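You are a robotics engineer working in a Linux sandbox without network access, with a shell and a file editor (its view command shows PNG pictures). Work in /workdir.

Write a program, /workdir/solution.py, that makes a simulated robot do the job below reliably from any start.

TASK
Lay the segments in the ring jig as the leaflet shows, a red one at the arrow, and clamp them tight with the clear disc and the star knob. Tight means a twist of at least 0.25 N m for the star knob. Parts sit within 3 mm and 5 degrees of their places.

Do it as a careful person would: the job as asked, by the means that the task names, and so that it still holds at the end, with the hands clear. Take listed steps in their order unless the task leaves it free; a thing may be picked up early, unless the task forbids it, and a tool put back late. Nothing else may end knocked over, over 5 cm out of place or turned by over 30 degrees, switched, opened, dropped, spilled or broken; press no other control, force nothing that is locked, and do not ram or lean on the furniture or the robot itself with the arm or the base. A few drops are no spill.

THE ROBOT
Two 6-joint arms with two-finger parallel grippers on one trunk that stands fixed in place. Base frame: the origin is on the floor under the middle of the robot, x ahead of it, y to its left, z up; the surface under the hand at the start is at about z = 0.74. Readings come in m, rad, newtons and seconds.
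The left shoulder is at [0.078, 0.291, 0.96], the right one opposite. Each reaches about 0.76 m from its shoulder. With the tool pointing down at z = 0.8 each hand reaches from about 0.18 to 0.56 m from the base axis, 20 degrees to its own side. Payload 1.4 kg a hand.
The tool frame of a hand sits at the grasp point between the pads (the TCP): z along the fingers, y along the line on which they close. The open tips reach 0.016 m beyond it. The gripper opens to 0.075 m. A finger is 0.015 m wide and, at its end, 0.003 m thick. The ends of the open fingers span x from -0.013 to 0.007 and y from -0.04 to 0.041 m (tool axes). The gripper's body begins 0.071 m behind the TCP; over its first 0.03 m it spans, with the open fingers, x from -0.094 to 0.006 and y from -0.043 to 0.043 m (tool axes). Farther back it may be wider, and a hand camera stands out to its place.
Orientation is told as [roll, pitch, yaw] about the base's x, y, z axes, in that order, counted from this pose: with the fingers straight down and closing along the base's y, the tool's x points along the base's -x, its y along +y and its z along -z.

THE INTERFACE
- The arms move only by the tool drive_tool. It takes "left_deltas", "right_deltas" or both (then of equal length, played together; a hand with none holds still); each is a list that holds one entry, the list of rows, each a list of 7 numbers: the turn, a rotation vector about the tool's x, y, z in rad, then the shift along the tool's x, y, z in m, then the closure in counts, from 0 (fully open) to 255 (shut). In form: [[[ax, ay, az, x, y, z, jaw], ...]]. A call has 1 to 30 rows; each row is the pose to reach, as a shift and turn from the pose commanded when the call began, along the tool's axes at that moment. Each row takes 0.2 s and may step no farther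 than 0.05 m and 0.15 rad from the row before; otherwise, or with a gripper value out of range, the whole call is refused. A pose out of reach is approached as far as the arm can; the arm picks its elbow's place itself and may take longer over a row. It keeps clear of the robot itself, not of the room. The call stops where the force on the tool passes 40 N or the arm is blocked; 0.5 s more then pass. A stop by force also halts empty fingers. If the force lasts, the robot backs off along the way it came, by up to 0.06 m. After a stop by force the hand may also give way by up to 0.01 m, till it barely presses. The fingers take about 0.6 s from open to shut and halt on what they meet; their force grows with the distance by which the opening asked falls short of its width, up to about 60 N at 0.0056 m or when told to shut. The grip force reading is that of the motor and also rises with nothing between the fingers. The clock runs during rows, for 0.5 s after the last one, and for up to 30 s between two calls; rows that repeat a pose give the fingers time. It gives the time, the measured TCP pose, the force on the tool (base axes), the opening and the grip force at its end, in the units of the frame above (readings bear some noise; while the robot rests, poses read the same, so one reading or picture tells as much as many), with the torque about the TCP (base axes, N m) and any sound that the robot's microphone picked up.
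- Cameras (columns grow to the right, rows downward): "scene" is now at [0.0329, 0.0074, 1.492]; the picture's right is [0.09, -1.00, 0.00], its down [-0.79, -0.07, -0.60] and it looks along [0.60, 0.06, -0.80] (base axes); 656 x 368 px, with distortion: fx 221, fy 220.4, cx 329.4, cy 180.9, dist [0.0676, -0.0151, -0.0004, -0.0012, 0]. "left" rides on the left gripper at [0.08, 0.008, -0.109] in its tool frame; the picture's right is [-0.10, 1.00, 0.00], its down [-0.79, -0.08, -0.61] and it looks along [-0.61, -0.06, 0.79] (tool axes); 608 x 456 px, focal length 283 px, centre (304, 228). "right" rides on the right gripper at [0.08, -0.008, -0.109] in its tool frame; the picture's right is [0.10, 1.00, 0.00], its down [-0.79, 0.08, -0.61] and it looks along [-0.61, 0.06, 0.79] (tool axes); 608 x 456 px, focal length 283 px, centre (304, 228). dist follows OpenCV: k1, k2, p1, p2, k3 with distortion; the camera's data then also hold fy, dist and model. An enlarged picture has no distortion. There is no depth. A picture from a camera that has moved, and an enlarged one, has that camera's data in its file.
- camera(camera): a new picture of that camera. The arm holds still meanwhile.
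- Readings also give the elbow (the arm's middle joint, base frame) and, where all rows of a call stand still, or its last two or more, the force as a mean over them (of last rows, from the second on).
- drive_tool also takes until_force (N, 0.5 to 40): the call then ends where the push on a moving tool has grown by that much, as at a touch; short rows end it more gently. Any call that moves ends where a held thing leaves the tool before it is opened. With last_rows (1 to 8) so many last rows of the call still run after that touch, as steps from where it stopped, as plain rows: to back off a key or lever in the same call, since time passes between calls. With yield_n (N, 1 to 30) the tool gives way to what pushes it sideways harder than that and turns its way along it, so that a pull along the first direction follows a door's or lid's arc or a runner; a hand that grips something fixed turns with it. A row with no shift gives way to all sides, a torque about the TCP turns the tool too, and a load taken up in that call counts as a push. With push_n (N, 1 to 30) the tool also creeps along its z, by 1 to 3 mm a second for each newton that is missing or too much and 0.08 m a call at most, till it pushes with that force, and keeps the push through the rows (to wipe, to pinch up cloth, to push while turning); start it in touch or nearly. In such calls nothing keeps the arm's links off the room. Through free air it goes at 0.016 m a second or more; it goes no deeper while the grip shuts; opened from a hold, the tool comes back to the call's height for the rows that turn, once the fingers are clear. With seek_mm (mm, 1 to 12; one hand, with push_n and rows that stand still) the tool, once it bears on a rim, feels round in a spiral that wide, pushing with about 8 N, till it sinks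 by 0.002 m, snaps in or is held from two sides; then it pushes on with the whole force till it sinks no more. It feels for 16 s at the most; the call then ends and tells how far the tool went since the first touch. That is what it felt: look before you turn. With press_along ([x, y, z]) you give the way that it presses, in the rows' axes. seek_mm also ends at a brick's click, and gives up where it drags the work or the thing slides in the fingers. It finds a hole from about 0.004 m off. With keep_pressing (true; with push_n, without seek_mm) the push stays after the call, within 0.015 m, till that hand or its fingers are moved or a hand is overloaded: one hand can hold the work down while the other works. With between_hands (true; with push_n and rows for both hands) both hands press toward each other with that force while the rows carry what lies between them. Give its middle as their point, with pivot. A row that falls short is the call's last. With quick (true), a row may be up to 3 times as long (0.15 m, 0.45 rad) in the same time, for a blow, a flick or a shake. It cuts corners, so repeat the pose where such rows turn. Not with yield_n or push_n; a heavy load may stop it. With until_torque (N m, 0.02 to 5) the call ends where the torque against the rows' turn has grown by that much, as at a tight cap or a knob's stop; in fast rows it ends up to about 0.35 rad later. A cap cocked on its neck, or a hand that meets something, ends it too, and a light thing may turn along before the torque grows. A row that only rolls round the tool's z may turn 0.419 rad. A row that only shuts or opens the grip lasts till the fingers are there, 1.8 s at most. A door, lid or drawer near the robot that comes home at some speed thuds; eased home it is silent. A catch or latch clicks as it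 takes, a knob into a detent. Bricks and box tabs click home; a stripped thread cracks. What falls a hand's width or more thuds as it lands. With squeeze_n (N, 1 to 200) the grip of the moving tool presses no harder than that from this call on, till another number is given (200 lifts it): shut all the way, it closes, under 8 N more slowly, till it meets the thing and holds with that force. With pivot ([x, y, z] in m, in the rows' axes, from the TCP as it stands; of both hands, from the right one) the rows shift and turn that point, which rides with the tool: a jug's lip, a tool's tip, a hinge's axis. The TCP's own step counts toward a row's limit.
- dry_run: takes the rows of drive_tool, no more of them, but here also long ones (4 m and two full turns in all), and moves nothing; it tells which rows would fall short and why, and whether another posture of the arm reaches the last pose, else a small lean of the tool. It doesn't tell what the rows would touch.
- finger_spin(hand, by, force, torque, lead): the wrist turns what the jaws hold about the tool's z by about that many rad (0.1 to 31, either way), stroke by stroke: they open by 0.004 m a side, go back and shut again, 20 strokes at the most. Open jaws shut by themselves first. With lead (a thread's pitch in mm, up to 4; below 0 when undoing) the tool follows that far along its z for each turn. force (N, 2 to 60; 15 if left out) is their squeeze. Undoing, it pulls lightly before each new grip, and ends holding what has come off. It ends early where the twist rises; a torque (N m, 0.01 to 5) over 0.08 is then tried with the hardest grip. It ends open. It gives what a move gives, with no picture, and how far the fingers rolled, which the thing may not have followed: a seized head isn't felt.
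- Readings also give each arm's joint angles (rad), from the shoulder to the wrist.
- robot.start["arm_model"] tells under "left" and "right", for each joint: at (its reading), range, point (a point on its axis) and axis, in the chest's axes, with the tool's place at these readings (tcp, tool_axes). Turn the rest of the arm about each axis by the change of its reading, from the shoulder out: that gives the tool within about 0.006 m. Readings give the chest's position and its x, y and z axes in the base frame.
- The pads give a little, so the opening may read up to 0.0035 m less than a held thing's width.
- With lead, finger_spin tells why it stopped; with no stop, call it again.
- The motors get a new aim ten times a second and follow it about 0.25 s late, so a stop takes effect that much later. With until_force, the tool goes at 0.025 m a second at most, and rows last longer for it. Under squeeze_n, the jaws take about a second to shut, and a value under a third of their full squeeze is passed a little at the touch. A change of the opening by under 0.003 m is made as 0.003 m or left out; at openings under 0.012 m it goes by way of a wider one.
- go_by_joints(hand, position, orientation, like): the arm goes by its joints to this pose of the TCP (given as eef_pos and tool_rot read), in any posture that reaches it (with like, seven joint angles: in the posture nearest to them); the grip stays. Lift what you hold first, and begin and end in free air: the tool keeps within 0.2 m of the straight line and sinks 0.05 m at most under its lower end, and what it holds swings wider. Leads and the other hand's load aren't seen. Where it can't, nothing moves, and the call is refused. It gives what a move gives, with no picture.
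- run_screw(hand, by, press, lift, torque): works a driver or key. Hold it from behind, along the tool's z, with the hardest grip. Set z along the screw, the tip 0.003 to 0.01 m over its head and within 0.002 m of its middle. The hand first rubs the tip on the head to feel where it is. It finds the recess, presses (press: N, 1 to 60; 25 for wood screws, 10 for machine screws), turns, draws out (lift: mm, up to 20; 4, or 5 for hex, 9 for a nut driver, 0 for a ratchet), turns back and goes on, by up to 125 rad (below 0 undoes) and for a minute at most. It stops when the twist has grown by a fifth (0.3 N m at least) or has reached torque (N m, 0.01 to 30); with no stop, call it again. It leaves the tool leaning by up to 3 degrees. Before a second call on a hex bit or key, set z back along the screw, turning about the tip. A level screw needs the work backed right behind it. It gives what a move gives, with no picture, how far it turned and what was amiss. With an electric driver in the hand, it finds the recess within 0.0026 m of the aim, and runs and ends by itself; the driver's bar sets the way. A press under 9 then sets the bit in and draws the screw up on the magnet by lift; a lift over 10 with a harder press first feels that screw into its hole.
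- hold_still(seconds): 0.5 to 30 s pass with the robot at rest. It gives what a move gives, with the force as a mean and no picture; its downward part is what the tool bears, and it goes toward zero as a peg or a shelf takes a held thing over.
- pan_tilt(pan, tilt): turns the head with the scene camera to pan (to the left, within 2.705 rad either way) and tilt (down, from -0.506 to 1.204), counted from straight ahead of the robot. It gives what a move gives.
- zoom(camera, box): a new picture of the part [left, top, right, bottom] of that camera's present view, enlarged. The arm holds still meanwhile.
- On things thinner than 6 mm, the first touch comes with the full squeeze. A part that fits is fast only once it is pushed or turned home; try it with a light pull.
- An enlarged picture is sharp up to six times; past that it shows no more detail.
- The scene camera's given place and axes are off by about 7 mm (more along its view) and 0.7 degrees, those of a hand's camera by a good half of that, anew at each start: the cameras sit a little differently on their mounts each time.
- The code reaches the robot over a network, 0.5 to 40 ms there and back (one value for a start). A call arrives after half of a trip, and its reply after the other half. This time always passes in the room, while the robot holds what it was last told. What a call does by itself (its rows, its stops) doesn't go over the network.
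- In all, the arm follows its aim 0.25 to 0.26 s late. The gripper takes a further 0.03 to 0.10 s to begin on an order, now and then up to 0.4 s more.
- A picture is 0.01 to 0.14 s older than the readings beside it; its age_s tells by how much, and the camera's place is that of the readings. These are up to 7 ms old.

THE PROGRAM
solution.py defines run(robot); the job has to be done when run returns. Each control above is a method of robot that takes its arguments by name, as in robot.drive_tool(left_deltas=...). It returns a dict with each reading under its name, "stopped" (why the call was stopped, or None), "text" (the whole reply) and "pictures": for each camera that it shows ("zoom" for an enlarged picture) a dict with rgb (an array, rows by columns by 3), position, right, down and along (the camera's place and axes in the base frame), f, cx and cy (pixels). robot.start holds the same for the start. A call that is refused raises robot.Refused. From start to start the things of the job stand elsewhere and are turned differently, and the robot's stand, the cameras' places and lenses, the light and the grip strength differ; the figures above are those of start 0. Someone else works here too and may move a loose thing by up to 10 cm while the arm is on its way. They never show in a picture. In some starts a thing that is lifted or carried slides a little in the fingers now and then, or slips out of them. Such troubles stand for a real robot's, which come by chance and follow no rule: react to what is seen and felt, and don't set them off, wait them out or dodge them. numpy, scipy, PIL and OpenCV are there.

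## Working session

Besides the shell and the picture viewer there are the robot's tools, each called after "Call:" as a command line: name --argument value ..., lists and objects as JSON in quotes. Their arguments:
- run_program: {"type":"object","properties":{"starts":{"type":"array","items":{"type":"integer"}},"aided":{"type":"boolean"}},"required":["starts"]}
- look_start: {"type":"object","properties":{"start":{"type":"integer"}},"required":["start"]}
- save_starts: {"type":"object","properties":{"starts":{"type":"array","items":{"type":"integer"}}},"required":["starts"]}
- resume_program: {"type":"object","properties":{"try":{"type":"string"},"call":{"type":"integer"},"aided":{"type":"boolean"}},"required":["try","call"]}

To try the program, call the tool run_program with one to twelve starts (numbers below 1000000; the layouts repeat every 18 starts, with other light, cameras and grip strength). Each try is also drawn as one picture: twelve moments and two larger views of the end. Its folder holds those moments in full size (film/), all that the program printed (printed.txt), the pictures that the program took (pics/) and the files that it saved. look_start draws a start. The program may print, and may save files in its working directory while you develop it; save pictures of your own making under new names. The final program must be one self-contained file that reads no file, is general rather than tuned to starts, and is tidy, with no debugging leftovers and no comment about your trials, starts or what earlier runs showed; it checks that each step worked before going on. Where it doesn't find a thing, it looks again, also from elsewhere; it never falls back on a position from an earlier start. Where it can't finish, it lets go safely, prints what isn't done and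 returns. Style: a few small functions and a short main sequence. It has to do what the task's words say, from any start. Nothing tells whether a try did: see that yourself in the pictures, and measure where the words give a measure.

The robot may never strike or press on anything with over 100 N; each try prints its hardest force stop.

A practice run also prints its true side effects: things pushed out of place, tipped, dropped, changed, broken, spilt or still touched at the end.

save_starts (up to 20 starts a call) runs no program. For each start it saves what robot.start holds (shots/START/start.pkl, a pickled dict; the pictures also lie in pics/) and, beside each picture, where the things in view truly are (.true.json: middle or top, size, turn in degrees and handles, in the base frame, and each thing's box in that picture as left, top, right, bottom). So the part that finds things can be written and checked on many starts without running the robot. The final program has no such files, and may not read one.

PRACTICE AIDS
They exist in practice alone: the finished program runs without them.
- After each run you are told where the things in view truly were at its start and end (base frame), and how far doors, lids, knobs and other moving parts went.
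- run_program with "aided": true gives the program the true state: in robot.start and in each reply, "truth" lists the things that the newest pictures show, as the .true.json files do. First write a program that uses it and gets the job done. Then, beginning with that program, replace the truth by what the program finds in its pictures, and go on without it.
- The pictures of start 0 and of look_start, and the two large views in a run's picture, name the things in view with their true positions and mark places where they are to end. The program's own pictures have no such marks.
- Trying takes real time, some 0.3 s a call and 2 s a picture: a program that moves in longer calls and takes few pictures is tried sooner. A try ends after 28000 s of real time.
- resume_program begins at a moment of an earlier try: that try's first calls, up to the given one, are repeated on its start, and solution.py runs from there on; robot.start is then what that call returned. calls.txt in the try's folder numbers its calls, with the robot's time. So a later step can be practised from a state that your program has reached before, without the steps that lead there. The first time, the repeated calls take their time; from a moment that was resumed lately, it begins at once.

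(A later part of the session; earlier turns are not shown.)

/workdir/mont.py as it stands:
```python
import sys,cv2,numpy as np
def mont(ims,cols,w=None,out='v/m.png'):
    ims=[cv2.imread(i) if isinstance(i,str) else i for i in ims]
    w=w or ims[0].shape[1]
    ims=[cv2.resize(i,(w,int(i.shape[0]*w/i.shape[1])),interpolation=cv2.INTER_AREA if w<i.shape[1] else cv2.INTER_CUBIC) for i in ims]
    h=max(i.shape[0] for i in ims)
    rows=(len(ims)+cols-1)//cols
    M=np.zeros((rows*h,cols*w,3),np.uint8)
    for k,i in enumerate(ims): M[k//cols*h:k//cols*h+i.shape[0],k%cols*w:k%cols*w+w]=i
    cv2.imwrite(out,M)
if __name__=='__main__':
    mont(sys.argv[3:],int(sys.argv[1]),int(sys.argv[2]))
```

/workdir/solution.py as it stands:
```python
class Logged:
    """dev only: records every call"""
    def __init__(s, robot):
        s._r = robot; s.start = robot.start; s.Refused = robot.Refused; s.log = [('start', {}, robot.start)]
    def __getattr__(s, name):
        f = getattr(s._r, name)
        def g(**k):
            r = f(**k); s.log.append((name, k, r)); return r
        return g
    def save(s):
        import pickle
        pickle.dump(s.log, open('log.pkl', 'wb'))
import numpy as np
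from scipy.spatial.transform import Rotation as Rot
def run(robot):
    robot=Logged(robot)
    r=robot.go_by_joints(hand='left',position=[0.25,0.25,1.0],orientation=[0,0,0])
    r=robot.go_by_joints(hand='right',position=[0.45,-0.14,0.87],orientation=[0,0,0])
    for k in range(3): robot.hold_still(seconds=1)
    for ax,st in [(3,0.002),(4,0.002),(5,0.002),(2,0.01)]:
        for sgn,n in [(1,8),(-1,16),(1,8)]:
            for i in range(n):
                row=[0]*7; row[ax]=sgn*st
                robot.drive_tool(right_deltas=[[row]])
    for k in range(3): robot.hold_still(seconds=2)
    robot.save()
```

```bash
cd /workdir; cat > t2.py <<'E'
import pickle,numpy as np
from scipy.spatial.transform import Rotation as Rot
np.set_printoptions(precision=1,suppress=True,linewidth=200)
L=pickle.load(open('runs/005_start0/log.pkl','rb'))
c=np.zeros(7)
for n,k,r in L[2:]:
    if n=='drive_tool': c+=k['right_deltas'][0][0]
    p=np.array(r['right_eef_pos'])-[0.45,-0.14,0.87]
    print(n[:4],np.array([-c[3],c[4],-c[5],-c[2]])*1000,p*1000,(np.array(r['right_tool_rot'])*1000).astype(int),np.round((np.array(r['right_joint angles'])-L[2][2]['right_joint angles'])[[0,1,3,4,5,6]]*1000).astype(int),np.array(r['right_ft_force']))
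E
python3 t2.py | awk 'NR<6 || NR%2==0'
```

```text
go_b [-0.  0. -0. -0.] [-5.1  0.5  1.4] [ 2 14 -9] [0 0 0 0 0 0] [-3.5 -0.8 -0.7]
hold [-0.  0. -0. -0.] [-3.8  0.3  2.3] [  2  10 -10] [ 0  0 -3  0  2 -2] [-1.9 -0.3 -0.2]
hold [-0.  0. -0. -0.] [-3.7  0.3  2.3] [  2  10 -10] [ 0  0 -3  0  2 -2] [-2.2 -0.8 -0.1]
hold [-0.  0. -0. -0.] [-3.6  0.3  2.4] [  2  10 -10] [ 0  0 -3  0  2 -2] [-1.7 -0.7 -1.3]
driv [-2.  0. -0. -0.] [-3.3  1.1  2.1] [ 3  7 -9] [ 2 -2 -3 -5  2  0] [ 0.5 -0.2  0.2]
driv [-4.  0. -0. -0.] [-3.8  1.3  1.1] [ 3  9 -9] [ 2 -2  4 -9  2 -2] [1.4 0.8 0. ]
driv [-8.  0. -0. -0.] [-10.2  -0.6  -6. ] [-3 26 -7] [  4  -5  42 -24   2   0] [1.9 0.2 0. ]
driv [-12.   0.  -0.  -0.] [-13.8  -1.5  -4.7] [-2 23 -7] [  4 -28  74 -37   2   0] [ 4.   0.6 -0.7]
driv [-16.   0.  -0.  -0.] [-17.   -2.6  -5.2] [-4 25 -7] [  4 -40 100 -49   2   0] [ 2.6  0.7 -0.1]
driv [-12.   0.  -0.  -0.] [-15.5  -2.1  -4.3] [-2 21 -5] [  4 -38  93 -47   2   0] [-1.2 -0.6  0.8]
driv [-8.  0. -0. -0.] [-8.5  0.5  1.3] [ 7 -3 -7] [  4 -37  62 -44   2  -2] [-1.4 -0.4 -0.3]
driv [-4.  0. -0. -0.] [-4.5  0.9  3.9] [ 9 -9 -7] [  2 -28  35 -33   2  -2] [-2.4 -0.7 -1.1]
driv [-0.  0. -0. -0.] [-0.2  1.7  2.9] [10 -9 -9] [  0  -7   4 -21   2  -2] [-1.9  0.  -1. ]
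driv [ 4.  0. -0. -0.] [4.2 3.  3.4] [ 9 -9 -7] [ -1  14 -38  -2   2  -5] [-2.2 -0.6 -0.4]
driv [ 8.  0. -0. -0.] [6.9 2.  3.8] [ 9 -9 -7] [ -5  26 -61  10   2  -9] [-3.5 -2.2 -1.3]
driv [12.  0. -0. -0.] [11.2  3.3  4. ] [ 9 -9 -7] [ -5  49 -99  26   2  -9] [-2.4 -0.3 -0.7]
driv [16.  0. -0. -0.] [16.3  4.   4.1] [  9 -11  -7] [  -7   75 -148   47    2  -11] [-3.4 -0.8 -0.3]
driv [12.  0. -0. -0.] [13.3  2.9  1.4] [ 6  0 -7] [  -7   72 -132   44    2  -11] [ 3.1  0.6 -0.2]
driv [ 8.  0. -0. -0.] [ 6.5  1.8 -6.1] [-2 21 -5] [ -5  70 -92  30   2 -11] [4.1 1.1 0.5]
driv [ 4.  0. -0. -0.] [ 1.5  0.3 -7. ] [-4 25 -4] [ -3  47 -50  12   2 -11] [ 3.6  1.2 -0.4]
driv [-0.  0. -0. -0.] [-2.  -0.6 -5.6] [-4 23 -4] [ -3  26 -17   0   2 -11] [3.2 1.4 0. ]
driv [-0.  4. -0. -0.] [-2.9  0.6 -5.9] [-3 23  0] [  0  26 -17   0   2  -9] [ 2.6 -0.2 -0.4]
driv [-0.  8. -0. -0.] [-3.2  4.2 -5.2] [-2 21  2] [  9  28 -20   2   2  -4] [-0.3 -0.8  0. ]
driv [-0. 12. -0. -0.] [-2.7  9.4 -3.2] [ 2 12  2] [ 18  28 -31   2   2   5] [-0.4 -0.8 -0.7]
driv [-0. 16. -0. -0.] [ 0.9 14.8  1.6] [ 9 -4  2] [ 26  30 -55   7   0  14] [-1.1  0.  -0.1]
driv [-0. 12. -0. -0.] [ 1.3 13.9  1.7] [ 9 -5  0] [ 25  28 -55   5   2  12] [-0.6  0.2  0.1]
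driv [-0.  8. -0. -0.] [-0.8 11.1 -0.5] [ 4  5 -2] [ 20  28 -43   5   2  12] [ 0.5  0.5 -0.1]
driv [-0.  4. -0. -0.] [-1.5  7.6 -2.1] [ 2 12 -5] [ 13  26 -34   3   2   9] [ 1.6 -0.2 -0.9]
driv [-0.  0. -0. -0.] [-2.6  2.7 -3.7] [-2 19 -7] [  4  25 -22   2   2   0] [3.4 2.1 0.4]
driv [-0. -4. -0. -0.] [-3.8 -1.5 -5.3] [-4 24 -7] [-3 21 -6 -4  2 -7] [ 2.4  1.2 -0.6]
driv [-0. -8. -0. -0.] [-3.3 -4.5 -4.9] [-4 23 -7] [-10  14   0  -7   2 -14] [2.4 1.5 0.4]
driv [ -0. -12.  -0.  -0.] [-3.1 -9.5 -5.9] [-4 26 -5] [-21  12  11 -10   2 -26] [2.3 1.  0. ]
driv [ -0. -16.  -0.  -0.] [ -2.3 -13.4  -6.3] [-3 25 -7] [-29   9  16 -14   2 -33] [2.9 1.  0.4]
driv [ -0. -12.  -0.  -0.] [ -2.8 -12.3  -6.2] [-4 26 -4] [-26   9  16 -14   2 -33] [1.  0.7 0. ]
driv [-0. -8. -0. -0.] [ -3.3 -10.7  -6. ] [-3 25 -2] [-22   9  16 -14   2 -32] [ 2.1  1.  -0.7]
driv [-0. -4. -0. -0.] [-3.4 -6.3 -5.1] [-2 23  2] [-14  11  11 -12   2 -26] [-0.4 -0.3 -0.1]
driv [-0.  0. -0. -0.] [-2.  -1.3 -2.9] [ 2 12  2] [ -3  11  -1 -12   2 -16] [-1.   0.1 -0.3]
driv [-0.  0. -4. -0.] [-1.7 -1.  -3.1] [ 2 10  2] [ -3  11   0 -14   2 -16] [-0.3 -0.2  0.4]
driv [-0.  0. -8. -0.] [ 0.9 -0.2 -4.2] [5 0 2] [ -3  11   2 -28   2 -16] [ 0.2 -0.1 -0.7]
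driv [ -0.   0. -12.  -0.] [ 0.8 -0.2 -6.9] [ 7 -2  2] [ -3  11  11 -40   2 -16] [-0.3  0.3  1. ]
driv [ -0.   0. -16.  -0.] [ 1.3 -0.2 -9.2] [ 7 -5  2] [ -3  11  20 -52   2 -16] [1.9 0.8 0.7]
driv [ -0.   0. -12.  -0.] [ 0.2  0.1 -9.7] [ 5 -2  2] [ -3  11  23 -51   2 -16] [-0.2 -0.2  0.7]
driv [-0.  0. -8. -0.] [-0.1 -0.8 -8.3] [5 0 0] [ -3  11  18 -44   2 -16] [-2.1 -1.5 -0.4]
driv [-0.  0. -4. -0.] [ 1.2  0.1 -4.3] [ 5 -2  2] [ -3  11   0 -30   2 -14] [-1.4  0.5 -0.3]
driv [-0.  0. -0. -0.] [-1.  -0.6 -3.2] [4 7 2] [ -3  11   0 -19   2 -16] [-1.3 -0.6 -0.7]
driv [-0.  0.  4. -0.] [-0.6 -0.2  0.3] [4 7 2] [ -3  11 -15  -4   2 -16] [-0.1 -0.5  0.3]
driv [-0.  0.  8. -0.] [-1.7 -1.2  1.7] [ 0 12  2] [ -3  11 -19   7   2 -16] [-0.8 -0.9 -1.4]
driv [-0.  0. 12. -0.] [-1.1 -0.4  6.9] [ 2 12  2] [ -3  11 -41  28   2 -14] [-0.9 -0.8 -0.6]
driv [-0.  0. 16. -0.] [-0.7 -0.4 10.2] [ 1 11  2] [ -3  11 -54  40   2 -14] [-0.4  0.4 -0.3]
driv [-0.  0. 12. -0.] [-0.3  0.  10. ] [1 9 2] [ -3  11 -52  37   2 -14] [0.2 0.1 1.1]
driv [-0.  0.  8. -0.] [-0.4 -0.4  9.2] [1 9 0] [ -3  11 -50  35   2 -14] [1.1 0.2 0.2]
driv [-0.  0.  4. -0.] [-0.8 -0.6  5.2] [1 9 0] [ -3  11 -34  17   2 -14] [0.3 1.  0. ]
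driv [-0.  0. -0. -0.] [-1.5 -0.3  2.3] [ 1 11  2] [ -1  11 -22   9   2 -14] [0.4 1.4 0.8]
driv [ -0.   0.  -0. -20.] [0.4 1.  2. ] [  4   2 -12] [ -1  11 -22   0   3   0] [-0.3  0.2 -0.4]
driv [ -0.   0.  -0. -40.] [0.7 1.2 1.8] [  4   2 -31] [ -3  11 -22  -2   3  19] [0.4 0.2 0.8]
driv [ -0.   0.  -0. -60.] [-2.3  0.2 -3.1] [  0  12 -49] [ -5   9   4 -14   2  33] [1.8 0.5 0.1]
driv [ -0.   0.  -0. -80.] [-2.2  0.5 -2.8] [  0  12 -70] [ -7   9   2 -12   2  52] [ 0.   0.7 -0.4]
driv [ -0.   0.  -0. -60.] [-2.1  0.5 -3.2] [  0  12 -66] [ -7  11   2 -12   2  49] [-1.5 -0.7  0.1]
driv [ -0.   0.  -0. -40.] [-2.4  0.3 -3.3] [  0  12 -47] [ -5  11   0 -12   2  31] [-1.2 -0.5 -0.2]
driv [ -0.   0.  -0. -20.] [-2.5  0.2 -3.1] [  0  12 -30] [ -3  11   0 -12   2  15] [-1.3  0.4 -0.4]
driv [-0.  0. -0.  0.] [-2.3 -0.6 -2.9] [ 0 12 -9] [ -3  11   0 -12   2  -4] [-0.7  0.  -0.8]
driv [-0.  0. -0. 20.] [-2.2 -0.7 -2.7] [ 2 11  5] [ -1  11  -1 -12   2 -18] [-1.8 -0.4 -1.4]
driv [-0.  0. -0. 40.] [-0.1  0.4 -0.3] [ 3  2 25] [  0  11 -13 -10   3 -33] [-1.6 -1.4 -0.3]
driv [-0.  0. -0. 60.] [0.7 0.  0.2] [ 3 -2 44] [  2  11 -15 -10   3 -53] [-1.1 -1.  -0.8]
driv [-0.  0. -0. 80.] [ 1.1 -0.5  0.1] [ 7 -1 66] [  2  11 -15 -12   2 -77] [-0.4  0.2  0.1]
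driv [-0.  0. -0. 60.] [ 0.9 -0.8 -0.2] [ 5  0 58] [  0  11 -15 -10   2 -68] [-2.5 -1.4  0.1]
driv [-0.  0. -0. 40.] [0.4 0.8 0. ] [ 1 -2 44] [  4  11 -13 -12   5 -51] [-0.1 -0.4  0.7]
driv [-0.  0. -0. 20.] [ 0.7 -0.4 -0.3] [ 4 -2 32] [  0  11 -13 -12   3 -44] [0.7 0.2 0.8]
driv [-0.  0. -0. -0.] [ 0.  -0.1 -0.9] [ 3  2 12] [ -1  11 -12 -10   3 -23] [-0.3 -0.8  0.1]
hold [-0.  0. -0. -0.] [ 0.1 -0.2 -0.8] [ 3  2 12] [ -1  11 -12 -12   3 -25] [0.7 0.4 0.2]
```

```bash
cd /workdir; cat > kin0.py <<'E'
import pickle,numpy as np
from scipy.spatial.transform import Rotation as Rot
R0=np.diag([-1.,1,-1])
def T(R=np.eye(3),p=(0,0,0)):
    M=np.eye(4); M[:3,:3]=R; M[:3,3]=p; return M
def rv(v): return Rot.from_rotvec(v).as_matrix()
def pose(r,h): return T(Rot.from_euler('xyz',r[h+'_tool_rot']).as_matrix()@R0,r[h+'_eef_pos'])
J=[0,1,3,4,5,6]
class Kin:
    def __init__(s,start,h):
        m=start['arm_model'][h]; s.m=m
        s.at=np.array(m['at'])[J]; s.rng=np.array(m['range'])[J]
        s.pt=np.array(m['point'])[J]+start['chest position']; s.ax=np.array(m['axis'])[J]; s.ax/=np.linalg.norm(s.ax,axis=1)[:,None]
        s.T0=T(Rot.from_matrix(np.array(m['tool_axes']).T).as_matrix(),np.array(m['tcp'])+start['chest position'])
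    def fk(s,q,jac=False):
        M=np.eye(4); A=[];P=[]
        for i in range(6):
            A.append(M[:3,:3]@s.ax[i]); P.append(M[:3,:3]@s.pt[i]+M[:3,3])
            R=rv(s.ax[i]*(q[i]-s.at[i])); M=M@T(R,s.pt[i]-R@s.pt[i])
        M=M@s.T0
        if not jac: return M
        A=np.array(A);P=np.array(P)
        return M,np.vstack([np.cross(A,M[:3,3]-P).T,A.T])
    def ik(s,G,q):
        q=np.array(q,float)
        for it in range(50):
            M,Jm=s.fk(q,True)
            e=np.r_[G[:3,3]-M[:3,3],Rot.from_matrix(G[:3,:3]@M[:3,:3].T).as_rotvec()]
            if np.abs(e).max()<1e-6: break
            d=np.linalg.solve(Jm.T@Jm+1e-6*np.eye(6),Jm.T@e); q+=d*min(1,0.3/np.abs(d).max())
        return q
E
cat > t3.py <<'E'
from kin0 import *
np.set_printoptions(precision=1,suppress=True,linewidth=200)
L=pickle.load(open('runs/005_start0/log.pkl','rb'))
K=Kin(L[0][2],'right')
C=T(R0,[0.45,-0.14,0.87])
for n,k,r in L[2:]:
    row=np.zeros(7)
    if n=='drive_tool':
        row=np.array(k['right_deltas'][0][0]); C=C@T(rv(row[:3]),row[3:6])
    q=np.array(r['right_joint angles'])[J]
    qm=K.ik(pose(r,'right'),q); qc=K.ik(C,q)
    print(n[:4],(row[2:6]*1000).astype(int),'qc-qm',np.round((qc-qm)*1000).astype(int),'qm-q',np.round((qm-q)*1000).astype(int))
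E
python3 t3.py | awk 'NR<40 || (NR>68 && NR%2==0)'
```

```text
go_b [0 0 0 0] qc-qm [ -2   9 -13  -8   7 -11] qm-q [ 1 -3  6 -4  0 -1]
hold [0 0 0 0] qc-qm [ -1   9  -8  -9   5 -11] qm-q [ 0 -2  3 -3 -1  1]
hold [0 0 0 0] qc-qm [ -1   8  -7 -10   5 -11] qm-q [ 0 -2  3 -3 -1  1]
hold [0 0 0 0] qc-qm [  0   8  -6 -10   5 -10] qm-q [ 0 -1  1 -2 -1  1]
driv [0 2 0 0] qc-qm [ -1  -1   8 -13   5 -10] qm-q [-1  0  3 -1 -1 -1]
driv [0 2 0 0] qc-qm [  0 -10  21 -18   6  -9] qm-q [ 0  1 -1  1 -1  2]
driv [0 2 0 0] qc-qm [  2 -17  19 -17   6  -7] qm-q [ 0 -1  0  0 -1  2]
driv [0 2 0 0] qc-qm [  3 -22  10 -13   6  -4] qm-q [-1 -2  3 -2 -2 -1]
driv [0 2 0 0] qc-qm [  3 -19   8 -11   6  -4] qm-q [-1 -2  2 -2 -2 -1]
driv [0 2 0 0] qc-qm [  5 -18   8 -12   6  -2] qm-q [ 0  0  3 -3 -2  0]
driv [0 2 0 0] qc-qm [  6 -21  12 -14   6  -1] qm-q [ 0 -1  3 -1 -2  0]
driv [0 2 0 0] qc-qm [  7 -23  14 -16   5   0] qm-q [0 0 0 1 0 0]
driv [ 0 -2  0  0] qc-qm [  5 -15   0 -11   6   0] qm-q [-1 -1  1  0 -1 -1]
driv [ 0 -2  0  0] qc-qm [ 4 -8 -8 -5  6 -1] qm-q [ 0 -1  0  0 -1 -2]
driv [ 0 -2  0  0] qc-qm [ 2  2 -7  2  5 -5] qm-q [ 0 -1  3 -2  0  0]
driv [ 0 -2  0  0] qc-qm [ 1  9 -9  6  5 -6] qm-q [ 0 -1  2 -1 -1  2]
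driv [ 0 -2  0  0] qc-qm [  0  14 -10   4   7  -5] qm-q [ 0 -1  1  0 -2 -2]
driv [ 0 -2  0  0] qc-qm [  0  17 -13   7   5  -7] qm-q [ 0 -1  2 -1 -1  0]
driv [ 0 -2  0  0] qc-qm [  0  18 -19  12   5  -9] qm-q [ 1 -1  4 -2 -1  1]
driv [ 0 -2  0  0] qc-qm [ -1  15 -13  10   6 -10] qm-q [ 0 -1  1 -1 -1  0]
driv [ 0 -2  0  0] qc-qm [-2 13 -8  7  5 -9] qm-q [ 0 -1  1  0 -1  0]
driv [ 0 -2  0  0] qc-qm [ -3  10  -3   5   5 -10] qm-q [ 1  1  1 -1 -1  1]
driv [ 0 -2  0  0] qc-qm [ -2  15 -14  11   5  -9] qm-q [ 0 -1  3 -1 -1  0]
driv [ 0 -2  0  0] qc-qm [ -2  19 -17  10   5  -9] qm-q [ 1  0  3 -3 -1  1]
driv [ 0 -2  0  0] qc-qm [ -3  18 -18  11   5 -10] qm-q [ 0 -1  0  0 -1  0]
driv [ 0 -2  0  0] qc-qm [ -5  15 -10   6   5 -12] qm-q [ 0  0 -1  1 -1  0]
driv [ 0 -2  0  0] qc-qm [ -4  14 -10   8   5 -11] qm-q [ 0 -3  4 -4 -1  0]
driv [ 0 -2  0  0] qc-qm [ -5  11  -2   4   5 -12] qm-q [ 0 -1  2 -2  0  0]
driv [0 2 0 0] qc-qm [ -4   2  15  -2   6 -11] qm-q [ 0 -1  2 -1 -1  0]
driv [0 2 0 0] qc-qm [ -2  -8  20 -10   6  -9] qm-q [ 0  0  1 -1 -1  0]
driv [0 2 0 0] qc-qm [ -1 -17  16 -12   5  -8] qm-q [ 0 -1  1  0  0  0]
driv [0 2 0 0] qc-qm [ -2 -25  16 -12   5  -7] qm-q [ 1 -1  1 -1 -1  1]
driv [0 2 0 0] qc-qm [  1 -26  16 -14   5  -4] qm-q [ 1  2 -2  1  0 -1]
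driv [0 2 0 0] qc-qm [  0 -23   9 -10   5  -4] qm-q [0 1 1 0 0 0]
driv [0 2 0 0] qc-qm [  2 -20   3  -6   4  -3] qm-q [ 1 -2  3 -1  0  1]
driv [0 2 0 0] qc-qm [  2 -21  10 -12   4  -2] qm-q [1 1 0 0 0 1]
driv [0 0 2 0] qc-qm [  5 -19   6 -11   5   1] qm-q [-1  1 -2  2  0  2]
driv [0 0 2 0] qc-qm [  7 -12  -7  -4   5   7] qm-q [ 1 -1  4 -3  0 -1]
driv [0 0 2 0] qc-qm [  6 -10  -8  -5   6   6] qm-q [-1 -1  0  0 -1  1]
driv [0 0 0 2] qc-qm [  2  -1   3 -11   5   5] qm-q [ 0 -1  1 -2 -1  0]
driv [0 0 0 2] qc-qm [  3   1  14 -13   5   5] qm-q [ 0  0 -1  1  0  0]
driv [0 0 0 2] qc-qm [  3   5  11 -12   6   5] qm-q [-1 -1  4 -2 -1 -1]
driv [0 0 0 2] qc-qm [  3   8  14 -15   5   5] qm-q [-1 -1  2 -1  0 -1]
driv [ 0  0  0 -2] qc-qm [ 1  5  1 -2  4  3] qm-q [ 1 -1  2 -1  1  1]
driv [ 0  0  0 -2] qc-qm [ 3  4 -7  6  5  3] qm-q [-1 -3  5 -2  0  1]
driv [ 0  0  0 -2] qc-qm [ 2 -2  2  3  4  4] qm-q [ 0  0  2  0  1 -2]
driv [ 0  0  0 -2] qc-qm [ 3 -3 -9  7  6  5] qm-q [ 0 -2  1  0 -1  0]
driv [ 0  0  0 -2] qc-qm [ 2 -5 -6  7  6  4] qm-q [ 0 -1  2 -1 -1  0]
driv [ 0  0  0 -2] qc-qm [  2  -7 -15  10   4   4] qm-q [ 0 -2  2 -1  1  0]
driv [ 0  0  0 -2] qc-qm [  2 -10  -6   5   6   4] qm-q [ 0 -1  2 -2 -1 -2]
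driv [ 0  0  0 -2] qc-qm [  2 -11  -6   7   5   4] qm-q [ 0 -1  2 -1  0 -2]
driv [0 0 0 2] qc-qm [  1 -10   7  -6   4   3] qm-q [ 1 -1  0  0  1 -1]
driv [0 0 0 2] qc-qm [  2  -7  15 -16   4   2] qm-q [ 0 -2  3 -2  1  0]
driv [0 0 0 2] qc-qm [  2  -4  11 -15   4   2] qm-q [ 0 -2  4 -1  1  0]
driv [0 0 0 2] qc-qm [  1  -3  13 -20   5   3] qm-q [-1 -1  1 -2  0 -1]
driv [10  0  0  0] qc-qm [ -1  -4  14 -11   4   7] qm-q [-1 -2  3 -3 -1 -1]
driv [10  0  0  0] qc-qm [ -1  -5  16 -11   4   8] qm-q [ 0 -2  4 -2 -1 -2]
driv [10  0  0  0] qc-qm [-1 -6 -4 -1  5 10] qm-q [ 0 -1  1 -1  0  0]
driv [10  0  0  0] qc-qm [-2 -7 -2 -3  5  8] qm-q [ 1 -2  4 -3  0  1]
driv [-10   0   0   0] qc-qm [ 0 -6 -5 -1  5 -6] qm-q [ 1 -3  3 -4  0  0]
driv [-10   0   0   0] qc-qm [ 0 -4 -8  1  5 -7] qm-q [ 1 -3  6 -4  0  1]
driv [-10   0   0   0] qc-qm [  0  -3  -8   1   4 -10] qm-q [ 0 -3  4 -2  0  1]
driv [-10   0   0   0] qc-qm [ 2 -3 -8  0  4 -7] qm-q [ 0 -1  1 -1  0 -1]
driv [-10   0   0   0] qc-qm [  3  -1 -11   2   6 -12] qm-q [-1 -2  2 -2 -1  0]
driv [-10   0   0   0] qc-qm [  2  -1  -1   0   3 -13] qm-q [ 1 -1  1 -1  0 -2]
driv [-10   0   0   0] qc-qm [  3   1  -1   3   2 -13] qm-q [ 0 -2  1 -2  1  0]
driv [-10   0   0   0] qc-qm [ 5  0  0  3  6 -9] qm-q [-1  1 -2  1 -2  1]
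driv [10  0  0  0] qc-qm [ 4 -1  1  1  5  2] qm-q [ 0  1 -1 -1  0 -1]
driv [10  0  0  0] qc-qm [-2 -1  2  1  0  2] qm-q [ 0 -1 -1  0  1  0]
driv [10  0  0  0] qc-qm [ 1  0 -1  4  3 13] qm-q [ 0 -3  4 -4  1  1]
driv [10  0  0  0] qc-qm [ 0 -2  0  1  3 12] qm-q [ 0 -2  4 -4  0 -1]
hold [0 0 0 0] qc-qm [ 1 -3  1  1  3 13] qm-q [ 0 -2  4 -1  0  0]
```

```bash
cd /workdir; cat > exp_base.txt <<'E'
import numpy as np, pickle
from scipy.spatial.transform import Rotation as Rot
R0=np.diag([-1.,1,-1])
def T(R=np.eye(3),p=(0,0,0)):
    M=np.eye(4); M[:3,:3]=R; M[:3,3]=p; return M
def rv(v): return Rot.from_rotvec(v).as_matrix()
def lg(R): return Rot.from_matrix(R).as_rotvec()
def pose(r,h): return T(Rot.from_euler('xyz',r[h+'_tool_rot']).as_matrix()@R0,r[h+'_eef_pos'])
J=[0,1,3,4,5,6]
E
sed -n '/^class Kin/,$p' kin0.py >> exp_base.txt
cat >> exp_base.txt <<'E'
class Arm:
    def __init__(s,robot,h):
        s.robot=robot; s.h=h; s.K=Kin(robot.start,h); s.jaw=0
        s.r=robot.start; s.cmd=pose(s.r,h); s.q=np.array(s.r[h+'_joint angles'])[J]
    def rows(s,poses,**kw):
        for i in range(0,len(poses),30):
            inv=np.linalg.inv(s.cmd); rows=[]
            for P in poses[i:i+30]:
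                D=inv@P; rows.append([*map(float,lg(D[:3,:3])),*map(float,D[:3,3]),s.jaw]); 
            s.r=s.robot.drive_tool(**{s.h+'_deltas':[rows]},**kw); s.cmd=P
            if s.r['stopped']: print('STOP',s.r['stopped']); break
        return s.r
    def ok(s,G):
        q=s.K.ik(G,s.q)
        return np.abs(s.K.fk(q)-G).max()<1e-3 and (q>s.K.rng[:,0]+.05).all() and (q<s.K.rng[:,1]-.05).all()
    def go(s,G,step=0.03,**kw):
        q0=s.K.ik(s.cmd,s.q); q1=s.K.ik(G,q0)
        n=int(max(np.abs(q1-q0).max()/0.09,np.linalg.norm(G[:3,3]-s.cmd[:3,3])/step,np.linalg.norm(lg(G[:3,:3].T@s.cmd[:3,:3]))/0.1))+1
        s.q=q1
        return s.rows([s.K.fk(q0+(q1-q0)*(i+1)/n) for i in range(n)],**kw)
E
cat devlog.txt exp_base.txt > solution.py; cat >> solution.py <<'E'
def run(robot):
    robot=Logged(robot)
    jig=np.array([t for t in robot.start['truth'] if t['name']=='ring jig'][0]['centre']); jig[2]=0.765
    A={h:Arm(robot,h) for h in ('left','right')}
    rng=np.random.default_rng(0)
    for h,sg in (('left',1),('right',-1)): A[h].go(T(R0,[0.24,0.3*sg,1.0]))
    for h,sg,N in (('right',-1,22),('left',1,14)):
        a=A[h]; n=0
        az=np.arctan2(jig[1]-0.3*sg,jig[0]-0.06)
        poses=[]
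        for it in range(5000):
            R=rv([0,0,az])@rv([0,-rng.uniform(-0.1,0.7),0])@rv([rng.uniform(-.3,.3),0,0])@rv([0,0,rng.uniform(-1.9,1.9)])@R0
            d=rng.uniform(0.22,0.3)
            G=T(R,jig-R@(np.array([0.08,0,-0.109])+d*np.array([-0.4,0,0.917])))
            if G[2,3]>0.86 and a.ok(G): poses.append((a.K.ik(G,a.q)[5],it,G))
            if len(poses)==N: break
        for _,_,G in sorted(poses):
            a.go(G); robot.hold_still(seconds=0.5); robot.camera(camera=h)
            if h=='right' and n%2==0: robot.zoom(camera=h,box=[164,30,444,240])
            n+=1
        a.go(T(R0,[0.3,0.2*sg,1.0])); a.go(T(R0,[0.24,0.3*sg,1.0]))
    robot.save()
E
```

```text
(no output)
```

Call:
run_program --starts '[7]' --aided true

```text
start 7: the program ran to its end; ended at 135 s after 125 calls; force stops 0; side effects: none; picture: runs/006_start7/film.png
truly, at the start (base frame, m): ring jig middle [0.48, -0.09, 0.775], turned -90.0 degrees; red wood segment middle [0.49, 0.138, 0.768], turned -96.0 degrees; pale wood segment middle [0.424, 0.266, 0.768], turned -86.0 degrees; dark wood segment middle [0.556, 0.202, 0.768], turned -90.0 degrees; pale wood segment middle [0.424, 0.074, 0.768], turned -83.0 degrees; red wood segment middle [0.424, 0.202, 0.768], turned -93.0 degrees; pale wood segment middle [0.556, 0.138, 0.768], turned -96.0 degrees; dark wood segment middle [0.49, 0.266, 0.768], turned -86.0 degrees; pale wood segment middle [0.49, 0.074, 0.768], turned -90.0 degrees; red wood segment middle [0.57, 0.06, 0.768], turned 83.0 degrees; pale wood segment middle [0.49, 0.202, 0.768], turned -93.0 degrees; dark wood segment middle [0.424, 0.138, 0.768], turned -96.0 degrees; pale wood segment middle [0.556, 0.266,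 0.768], turned -86.0 degrees; press disc middle [0.432, -0.445, 0.769], turned -122.0 degrees; star knob middle [0.401, -0.292, 0.769], turned -117.0 degrees; segment board middle [0.49, 0.17, 0.749], turned -90.0 degrees
truly, at the end (base frame, m): ring jig middle [0.48, -0.09, 0.775], turned -90.0 degrees; red wood segment middle [0.49, 0.138, 0.768], turned -96.0 degrees; pale wood segment middle [0.424, 0.266, 0.768], turned -86.0 degrees; dark wood segment middle [0.556, 0.202, 0.768], turned -90.0 degrees; pale wood segment middle [0.424, 0.074, 0.768], turned -83.0 degrees; red wood segment middle [0.424, 0.202, 0.768], turned -93.0 degrees; pale wood segment middle [0.556, 0.138, 0.768], turned -96.0 degrees; dark wood segment middle [0.49, 0.266, 0.768], turned -86.0 degrees; pale wood segment middle [0.49, 0.074, 0.768], turned -90.0 degrees; red wood segment middle [0.57, 0.06, 0.768], turned 83.0 degrees; pale wood segment middle [0.49, 0.202, 0.768], turned -93.0 degrees; dark wood segment middle [0.424, 0.138, 0.768], turned -96.0 degrees; pale wood segment middle [0.556, 0.266, 0.768], turned -86.0 degrees; press disc middle [0.432, -0.445, 0.769], turned -122.0 degrees; star knob middle [0.401, -0.292, 0.769], turned -117.0 degrees; press board middle [0.485, -0.391, 0.753], turned -94.0 degrees
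```

```bash
cd /workdir; python3 mont.py 5 320 $(ls runs/006_start7/pics/*_{right,zoom}.png | grep -v 000_| sort | head -20)
```

```text
(no output)
```

View /workdir/v/m.png

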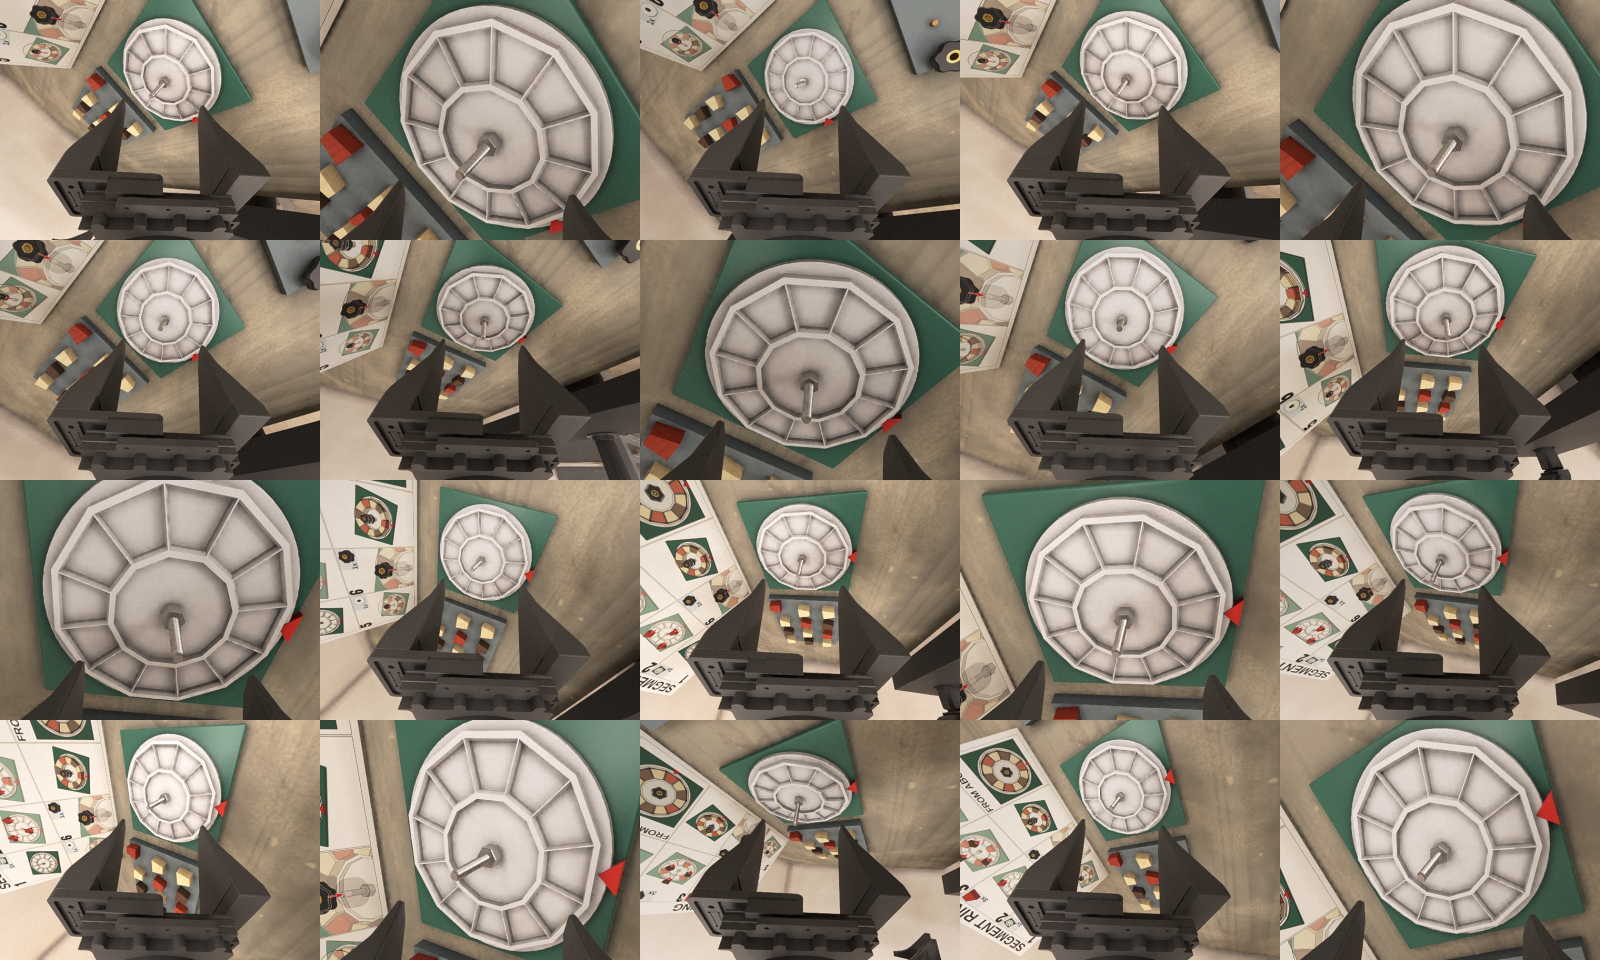

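```bash
cd /workdir; cat > jigfit.py <<'E'
from kin0 import *
import cv2
from scipy.optimize import least_squares
from scipy.ndimage import map_coordinates, gaussian_filter
np.set_printoptions(precision=2,suppress=True,linewidth=200)
def campose(p): return T(Rot.from_matrix(np.c_[p['right'],p['down'],p['along']]).as_matrix(),p['position'])
def proj(p,M,P):
    X=P@M[:3,:3].T+M[:3,3]
    return X[:,:2]/X[:,2:]*p['f']+[p['cx']-0.5,p['cy']-0.5]
names=['a1','a2','a3','a4','zw','R','zd','zg','td','zdiv']
g0=np.array([.042,.046,.078,.082,.024,.09,.016,.008,.0015,.024])
def model(g):
    a1,a2,a3,a4,zw,R,zd,zg,td,zdiv=g
    P=[];N=[];K=[]
    for k in range(12):
        a=k*np.pi/6; u=np.array([np.cos(a),np.sin(a),0]); v=np.array([-u[1],u[0],0]); z=np.array([0,0,1.])
        for j,(ap,sg) in enumerate(((a1,-1),(a2,1),(a3,-1),(a4,1))):
            for s in np.linspace(-.19,.19,5): P.append(ap*(u+s*v)+zw*z); N.append(sg*u); K.append(j)
        for s in np.linspace(-.2,.2,4):
            uu=u*np.cos(s)+v*np.sin(s); P.append(R*uu+zd*z); N.append(uu); K.append(4)
        a+=np.pi/12; u=np.array([np.cos(a),np.sin(a),0]); v=np.array([-u[1],u[0],0])
        for r in np.linspace(.053,.075,4):
            for sg in (-1,1): P.append(r*u+sg*td/2*v+zdiv*z); N.append(sg*v); K.append(6)
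    for k in range(4):
        a=k*np.pi/2; u=np.array([np.cos(a),np.sin(a),0]); v=np.array([-u[1],u[0],0])
        for s in np.r_[np.linspace(-.09,-.04,6),np.linspace(.04,.09,6)]: P.append(.1*u+s*v+zg*z); N.append(u); K.append(5)
    return np.array(P),np.array(N),np.array(K)
def search(p,M,g,rng,sig):
    P,N,K=model(g)
    uv=proj(p,M,P); t=proj(p,M,P+1e-4*np.cross(N,[0,0,1]))-uv; n=np.c_[-t[:,1],t[:,0]]; n/=np.linalg.norm(n,axis=1)[:,None]
    n*=np.sign(((proj(p,M,P+1e-4*N)-uv)*n).sum(1))[:,None]
    im=p['rgb'].astype(float); gray=gaussian_filter(im.mean(2),sig); gr=gaussian_filter((im[...,1]-im[...,0])/(im.sum(2)+20)*300,sig)
    s=np.arange(-rng,rng+.01,.25); S=uv[:,None]+s[None,:,None]*n[:,None]
    def prof(I): return map_coordinates(I,[S[...,1],S[...,0]],order=3,mode='nearest')
    A=np.where((K==5)[:,None],prof(gr),prof(gray)); D=-np.gradient(A,axis=1)*4
    i=(D*np.exp(-.5*(s/rng)**2)).argmax(1); ii=np.clip(i,1,len(s)-2); r=np.arange(len(P))
    d0,d1,d2=D[r,ii-1],D[r,ii],D[r,ii+1]
    off=s[ii]+.25*np.clip(.5*(d0-d2)/(d0-2*d1+d2-1e-9),-1,1)
    C=np.linalg.inv(M)[:3,3]
    ok=(i==ii)&(d1>2)&(uv>4).all(1)&(uv[:,0]<im.shape[1]-4)&(uv[:,1]<im.shape[0]-4)&((K==5)|(A.max(1)>110))
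    ok&=~((K==5)&(((C-P)*N).sum(1)>0))
    return uv+off[:,None]*n,n,ok
def upd(M,x): return M@T(rv(x[:3]),x[3:6])
def fit(p,M,g,sched):
    P=model(g)[0]
    for rng,sig in sched:
        e,n,ok=search(p,M,g,rng,sig)
        f=lambda x:((proj(p,upd(M,x),P[ok])-e[ok])*n[ok]).sum(1)
        r=least_squares(f,np.zeros(6),loss='cauchy',f_scale=max(.3,rng/5)); M=upd(M,r.x)
    return M,(np.abs(r.fun)<.5).sum()
def init(p,M):
    im=cv2.GaussianBlur(p['rgb'],(0,0),1).astype(float); gm=((im[...,1]-im[...,0])/(im.sum(2)+20)>.06).astype(np.float32)
    xs=np.mgrid[-.13:.13:.005,-.13:.13:.005].reshape(2,-1).T; ins=np.abs(xs).max(1)<.1; w=np.where(ins&(np.hypot(*xs.T)>.092),1,-.4)
    P=np.c_[xs,np.full(len(xs),.01)]; best=None
    gm=cv2.GaussianBlur(gm,(0,0),2)
    def sc(x):
        uv=proj(p,upd(T(rv(x[:3]))@M,np.r_[0,0,0,0,0,0])@T(rv([0,0,x[3]])),P); return (map_coordinates(gm,uv.T[::-1],order=1)*w).sum()
    x=max((np.array([a,b,0,0]) for a in np.arange(-.15,.15,.015) for b in np.arange(-.15,.15,.015)),key=sc)
    from scipy.optimize import minimize
    x=minimize(lambda x:-sc(x),x,method='Nelder-Mead',options=dict(initial_simplex=np.vstack([x,x+.02*np.eye(4)]))).x
    return T(rv(x[:3]))@M@T(rv([0,0,x[3]]))
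def draw(p,M,g,k=2):
    im=cv2.resize(p['rgb'][...,::-1],None,fx=k,fy=k,interpolation=cv2.INTER_CUBIC)
    for u,v in proj(p,M,model(g)[0]): cv2.circle(im,(int(((u+.5)*k-.5)*16),int(((v+.5)*k-.5)*16)),16,(255,0,0),-1,cv2.LINE_AA,4)
    return im
if __name__=='__main__':
    L=pickle.load(open('runs/006_start7/log.pkl','rb'))
    Z=[r['pictures']['zoom'] for n,k,r in L if n=='zoom']
    W=T(np.eye(3),[.48,-.09,.74]); g=g0.copy()
    Ms=[init(p,np.linalg.inv(campose(p))@W) for p in Z]
    for it in range(5):
        res=[fit(p,M,g,[(10,2),(8,1.5),(5,1),(4,1)] if it<2 else [(3,.8)]) for p,M in zip(Z,Ms)]; Ms=[r[0] for r in res]; print([r[1] for r in res])
        obs=[search(p,M,g,4 if it<3 else 2.5,.8) for p,M in zip(Z,Ms)]
        free=[0,1,2,3,5,6,7,8,9]
        def f(x):
            gg=g.copy(); gg[free]+=x[:9]; P=model(gg)[0]
            return np.concatenate([((proj(p,upd(M,x[9+6*i:15+6*i]),P[ok])-e[ok])*n[ok]).sum(1) for i,(p,M,(e,n,ok)) in enumerate(zip(Z,Ms,obs))])
        r=least_squares(f,np.zeros(9+6*len(Z)),loss='cauchy',f_scale=1. if it<2 else .4,max_nfev=12)
        g[free]+=r.x[:9]; Ms=[upd(M,r.x[9+6*i:15+6*i]) for i,M in enumerate(Ms)]
        print(dict(zip(names,(g*1000).round(2).tolist())),np.median(np.abs(r.fun)))
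    pickle.dump((g,Ms),open('jig_g.pkl','wb'))
    cv2.imwrite('v/m.png',draw(Z[4],Ms[4],g))
E
time python3 jigfit.py
```

```text
[np.int64(193), np.int64(171), np.int64(189), np.int64(168), np.int64(202), np.int64(169), np.int64(200), np.int64(197), np.int64(165), np.int64(200), np.int64(200)]
{'a1': 41.16, 'a2': 45.28, 'a3': 78.5, 'a4': 82.62, 'zw': 24.0, 'R': 90.4, 'zd': 16.6, 'zg': 7.22, 'td': 1.03, 'zdiv': 23.98} 0.11684950116266636
[np.int64(341), np.int64(343), np.int64(358), np.int64(350), np.int64(356), np.int64(356), np.int64(373), np.int64(369), np.int64(353), np.int64(359), np.int64(349)]
{'a1': 41.98, 'a2': 46.16, 'a3': 80.06, 'a4': 84.26, 'zw': 24.0, 'R': 92.19, 'zd': 16.47, 'zg': 9.35, 'td': 1.05, 'zdiv': 23.97} 0.10556765153093364
[np.int64(375), np.int64(365), np.int64(387), np.int64(370), np.int64(394), np.int64(374), np.int64(393), np.int64(392), np.int64(368), np.int64(392), np.int64(378)]
{'a1': 42.04, 'a2': 46.22, 'a3': 80.18, 'a4': 84.37, 'zw': 24.0, 'R': 92.33, 'zd': 16.42, 'zg': 9.55, 'td': 1.04, 'zdiv': 23.98} 0.09853309358656534
[np.int64(375), np.int64(365), np.int64(388), np.int64(371), np.int64(394), np.int64(374), np.int64(392), np.int64(393), np.int64(366), np.int64(392), np.int64(378)]
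{'a1': 42.05, 'a2': 46.22, 'a3': 80.18, 'a4': 84.37, 'zw': 24.0, 'R': 92.33, 'zd': 16.42, 'zg': 9.56, 'td': 1.04, 'zdiv': 23.98} 0.09750399478956057
[np.int64(375), np.int64(365), np.int64(388), np.int64(372), np.int64(395), np.int64(374), np.int64(392), np.int64(393), np.int64(366), np.int64(392), np.int64(378)]
{'a1': 42.05, 'a2': 46.22, 'a3': 80.18, 'a4': 84.37, 'zw': 24.0, 'R': 92.33, 'zd': 16.42, 'zg': 9.56, 'td': 1.04, 'zdiv': 23.98} 0.09765249108116503
real	0m18.605s
user	0m18.813s
sys	0m0.512s
```

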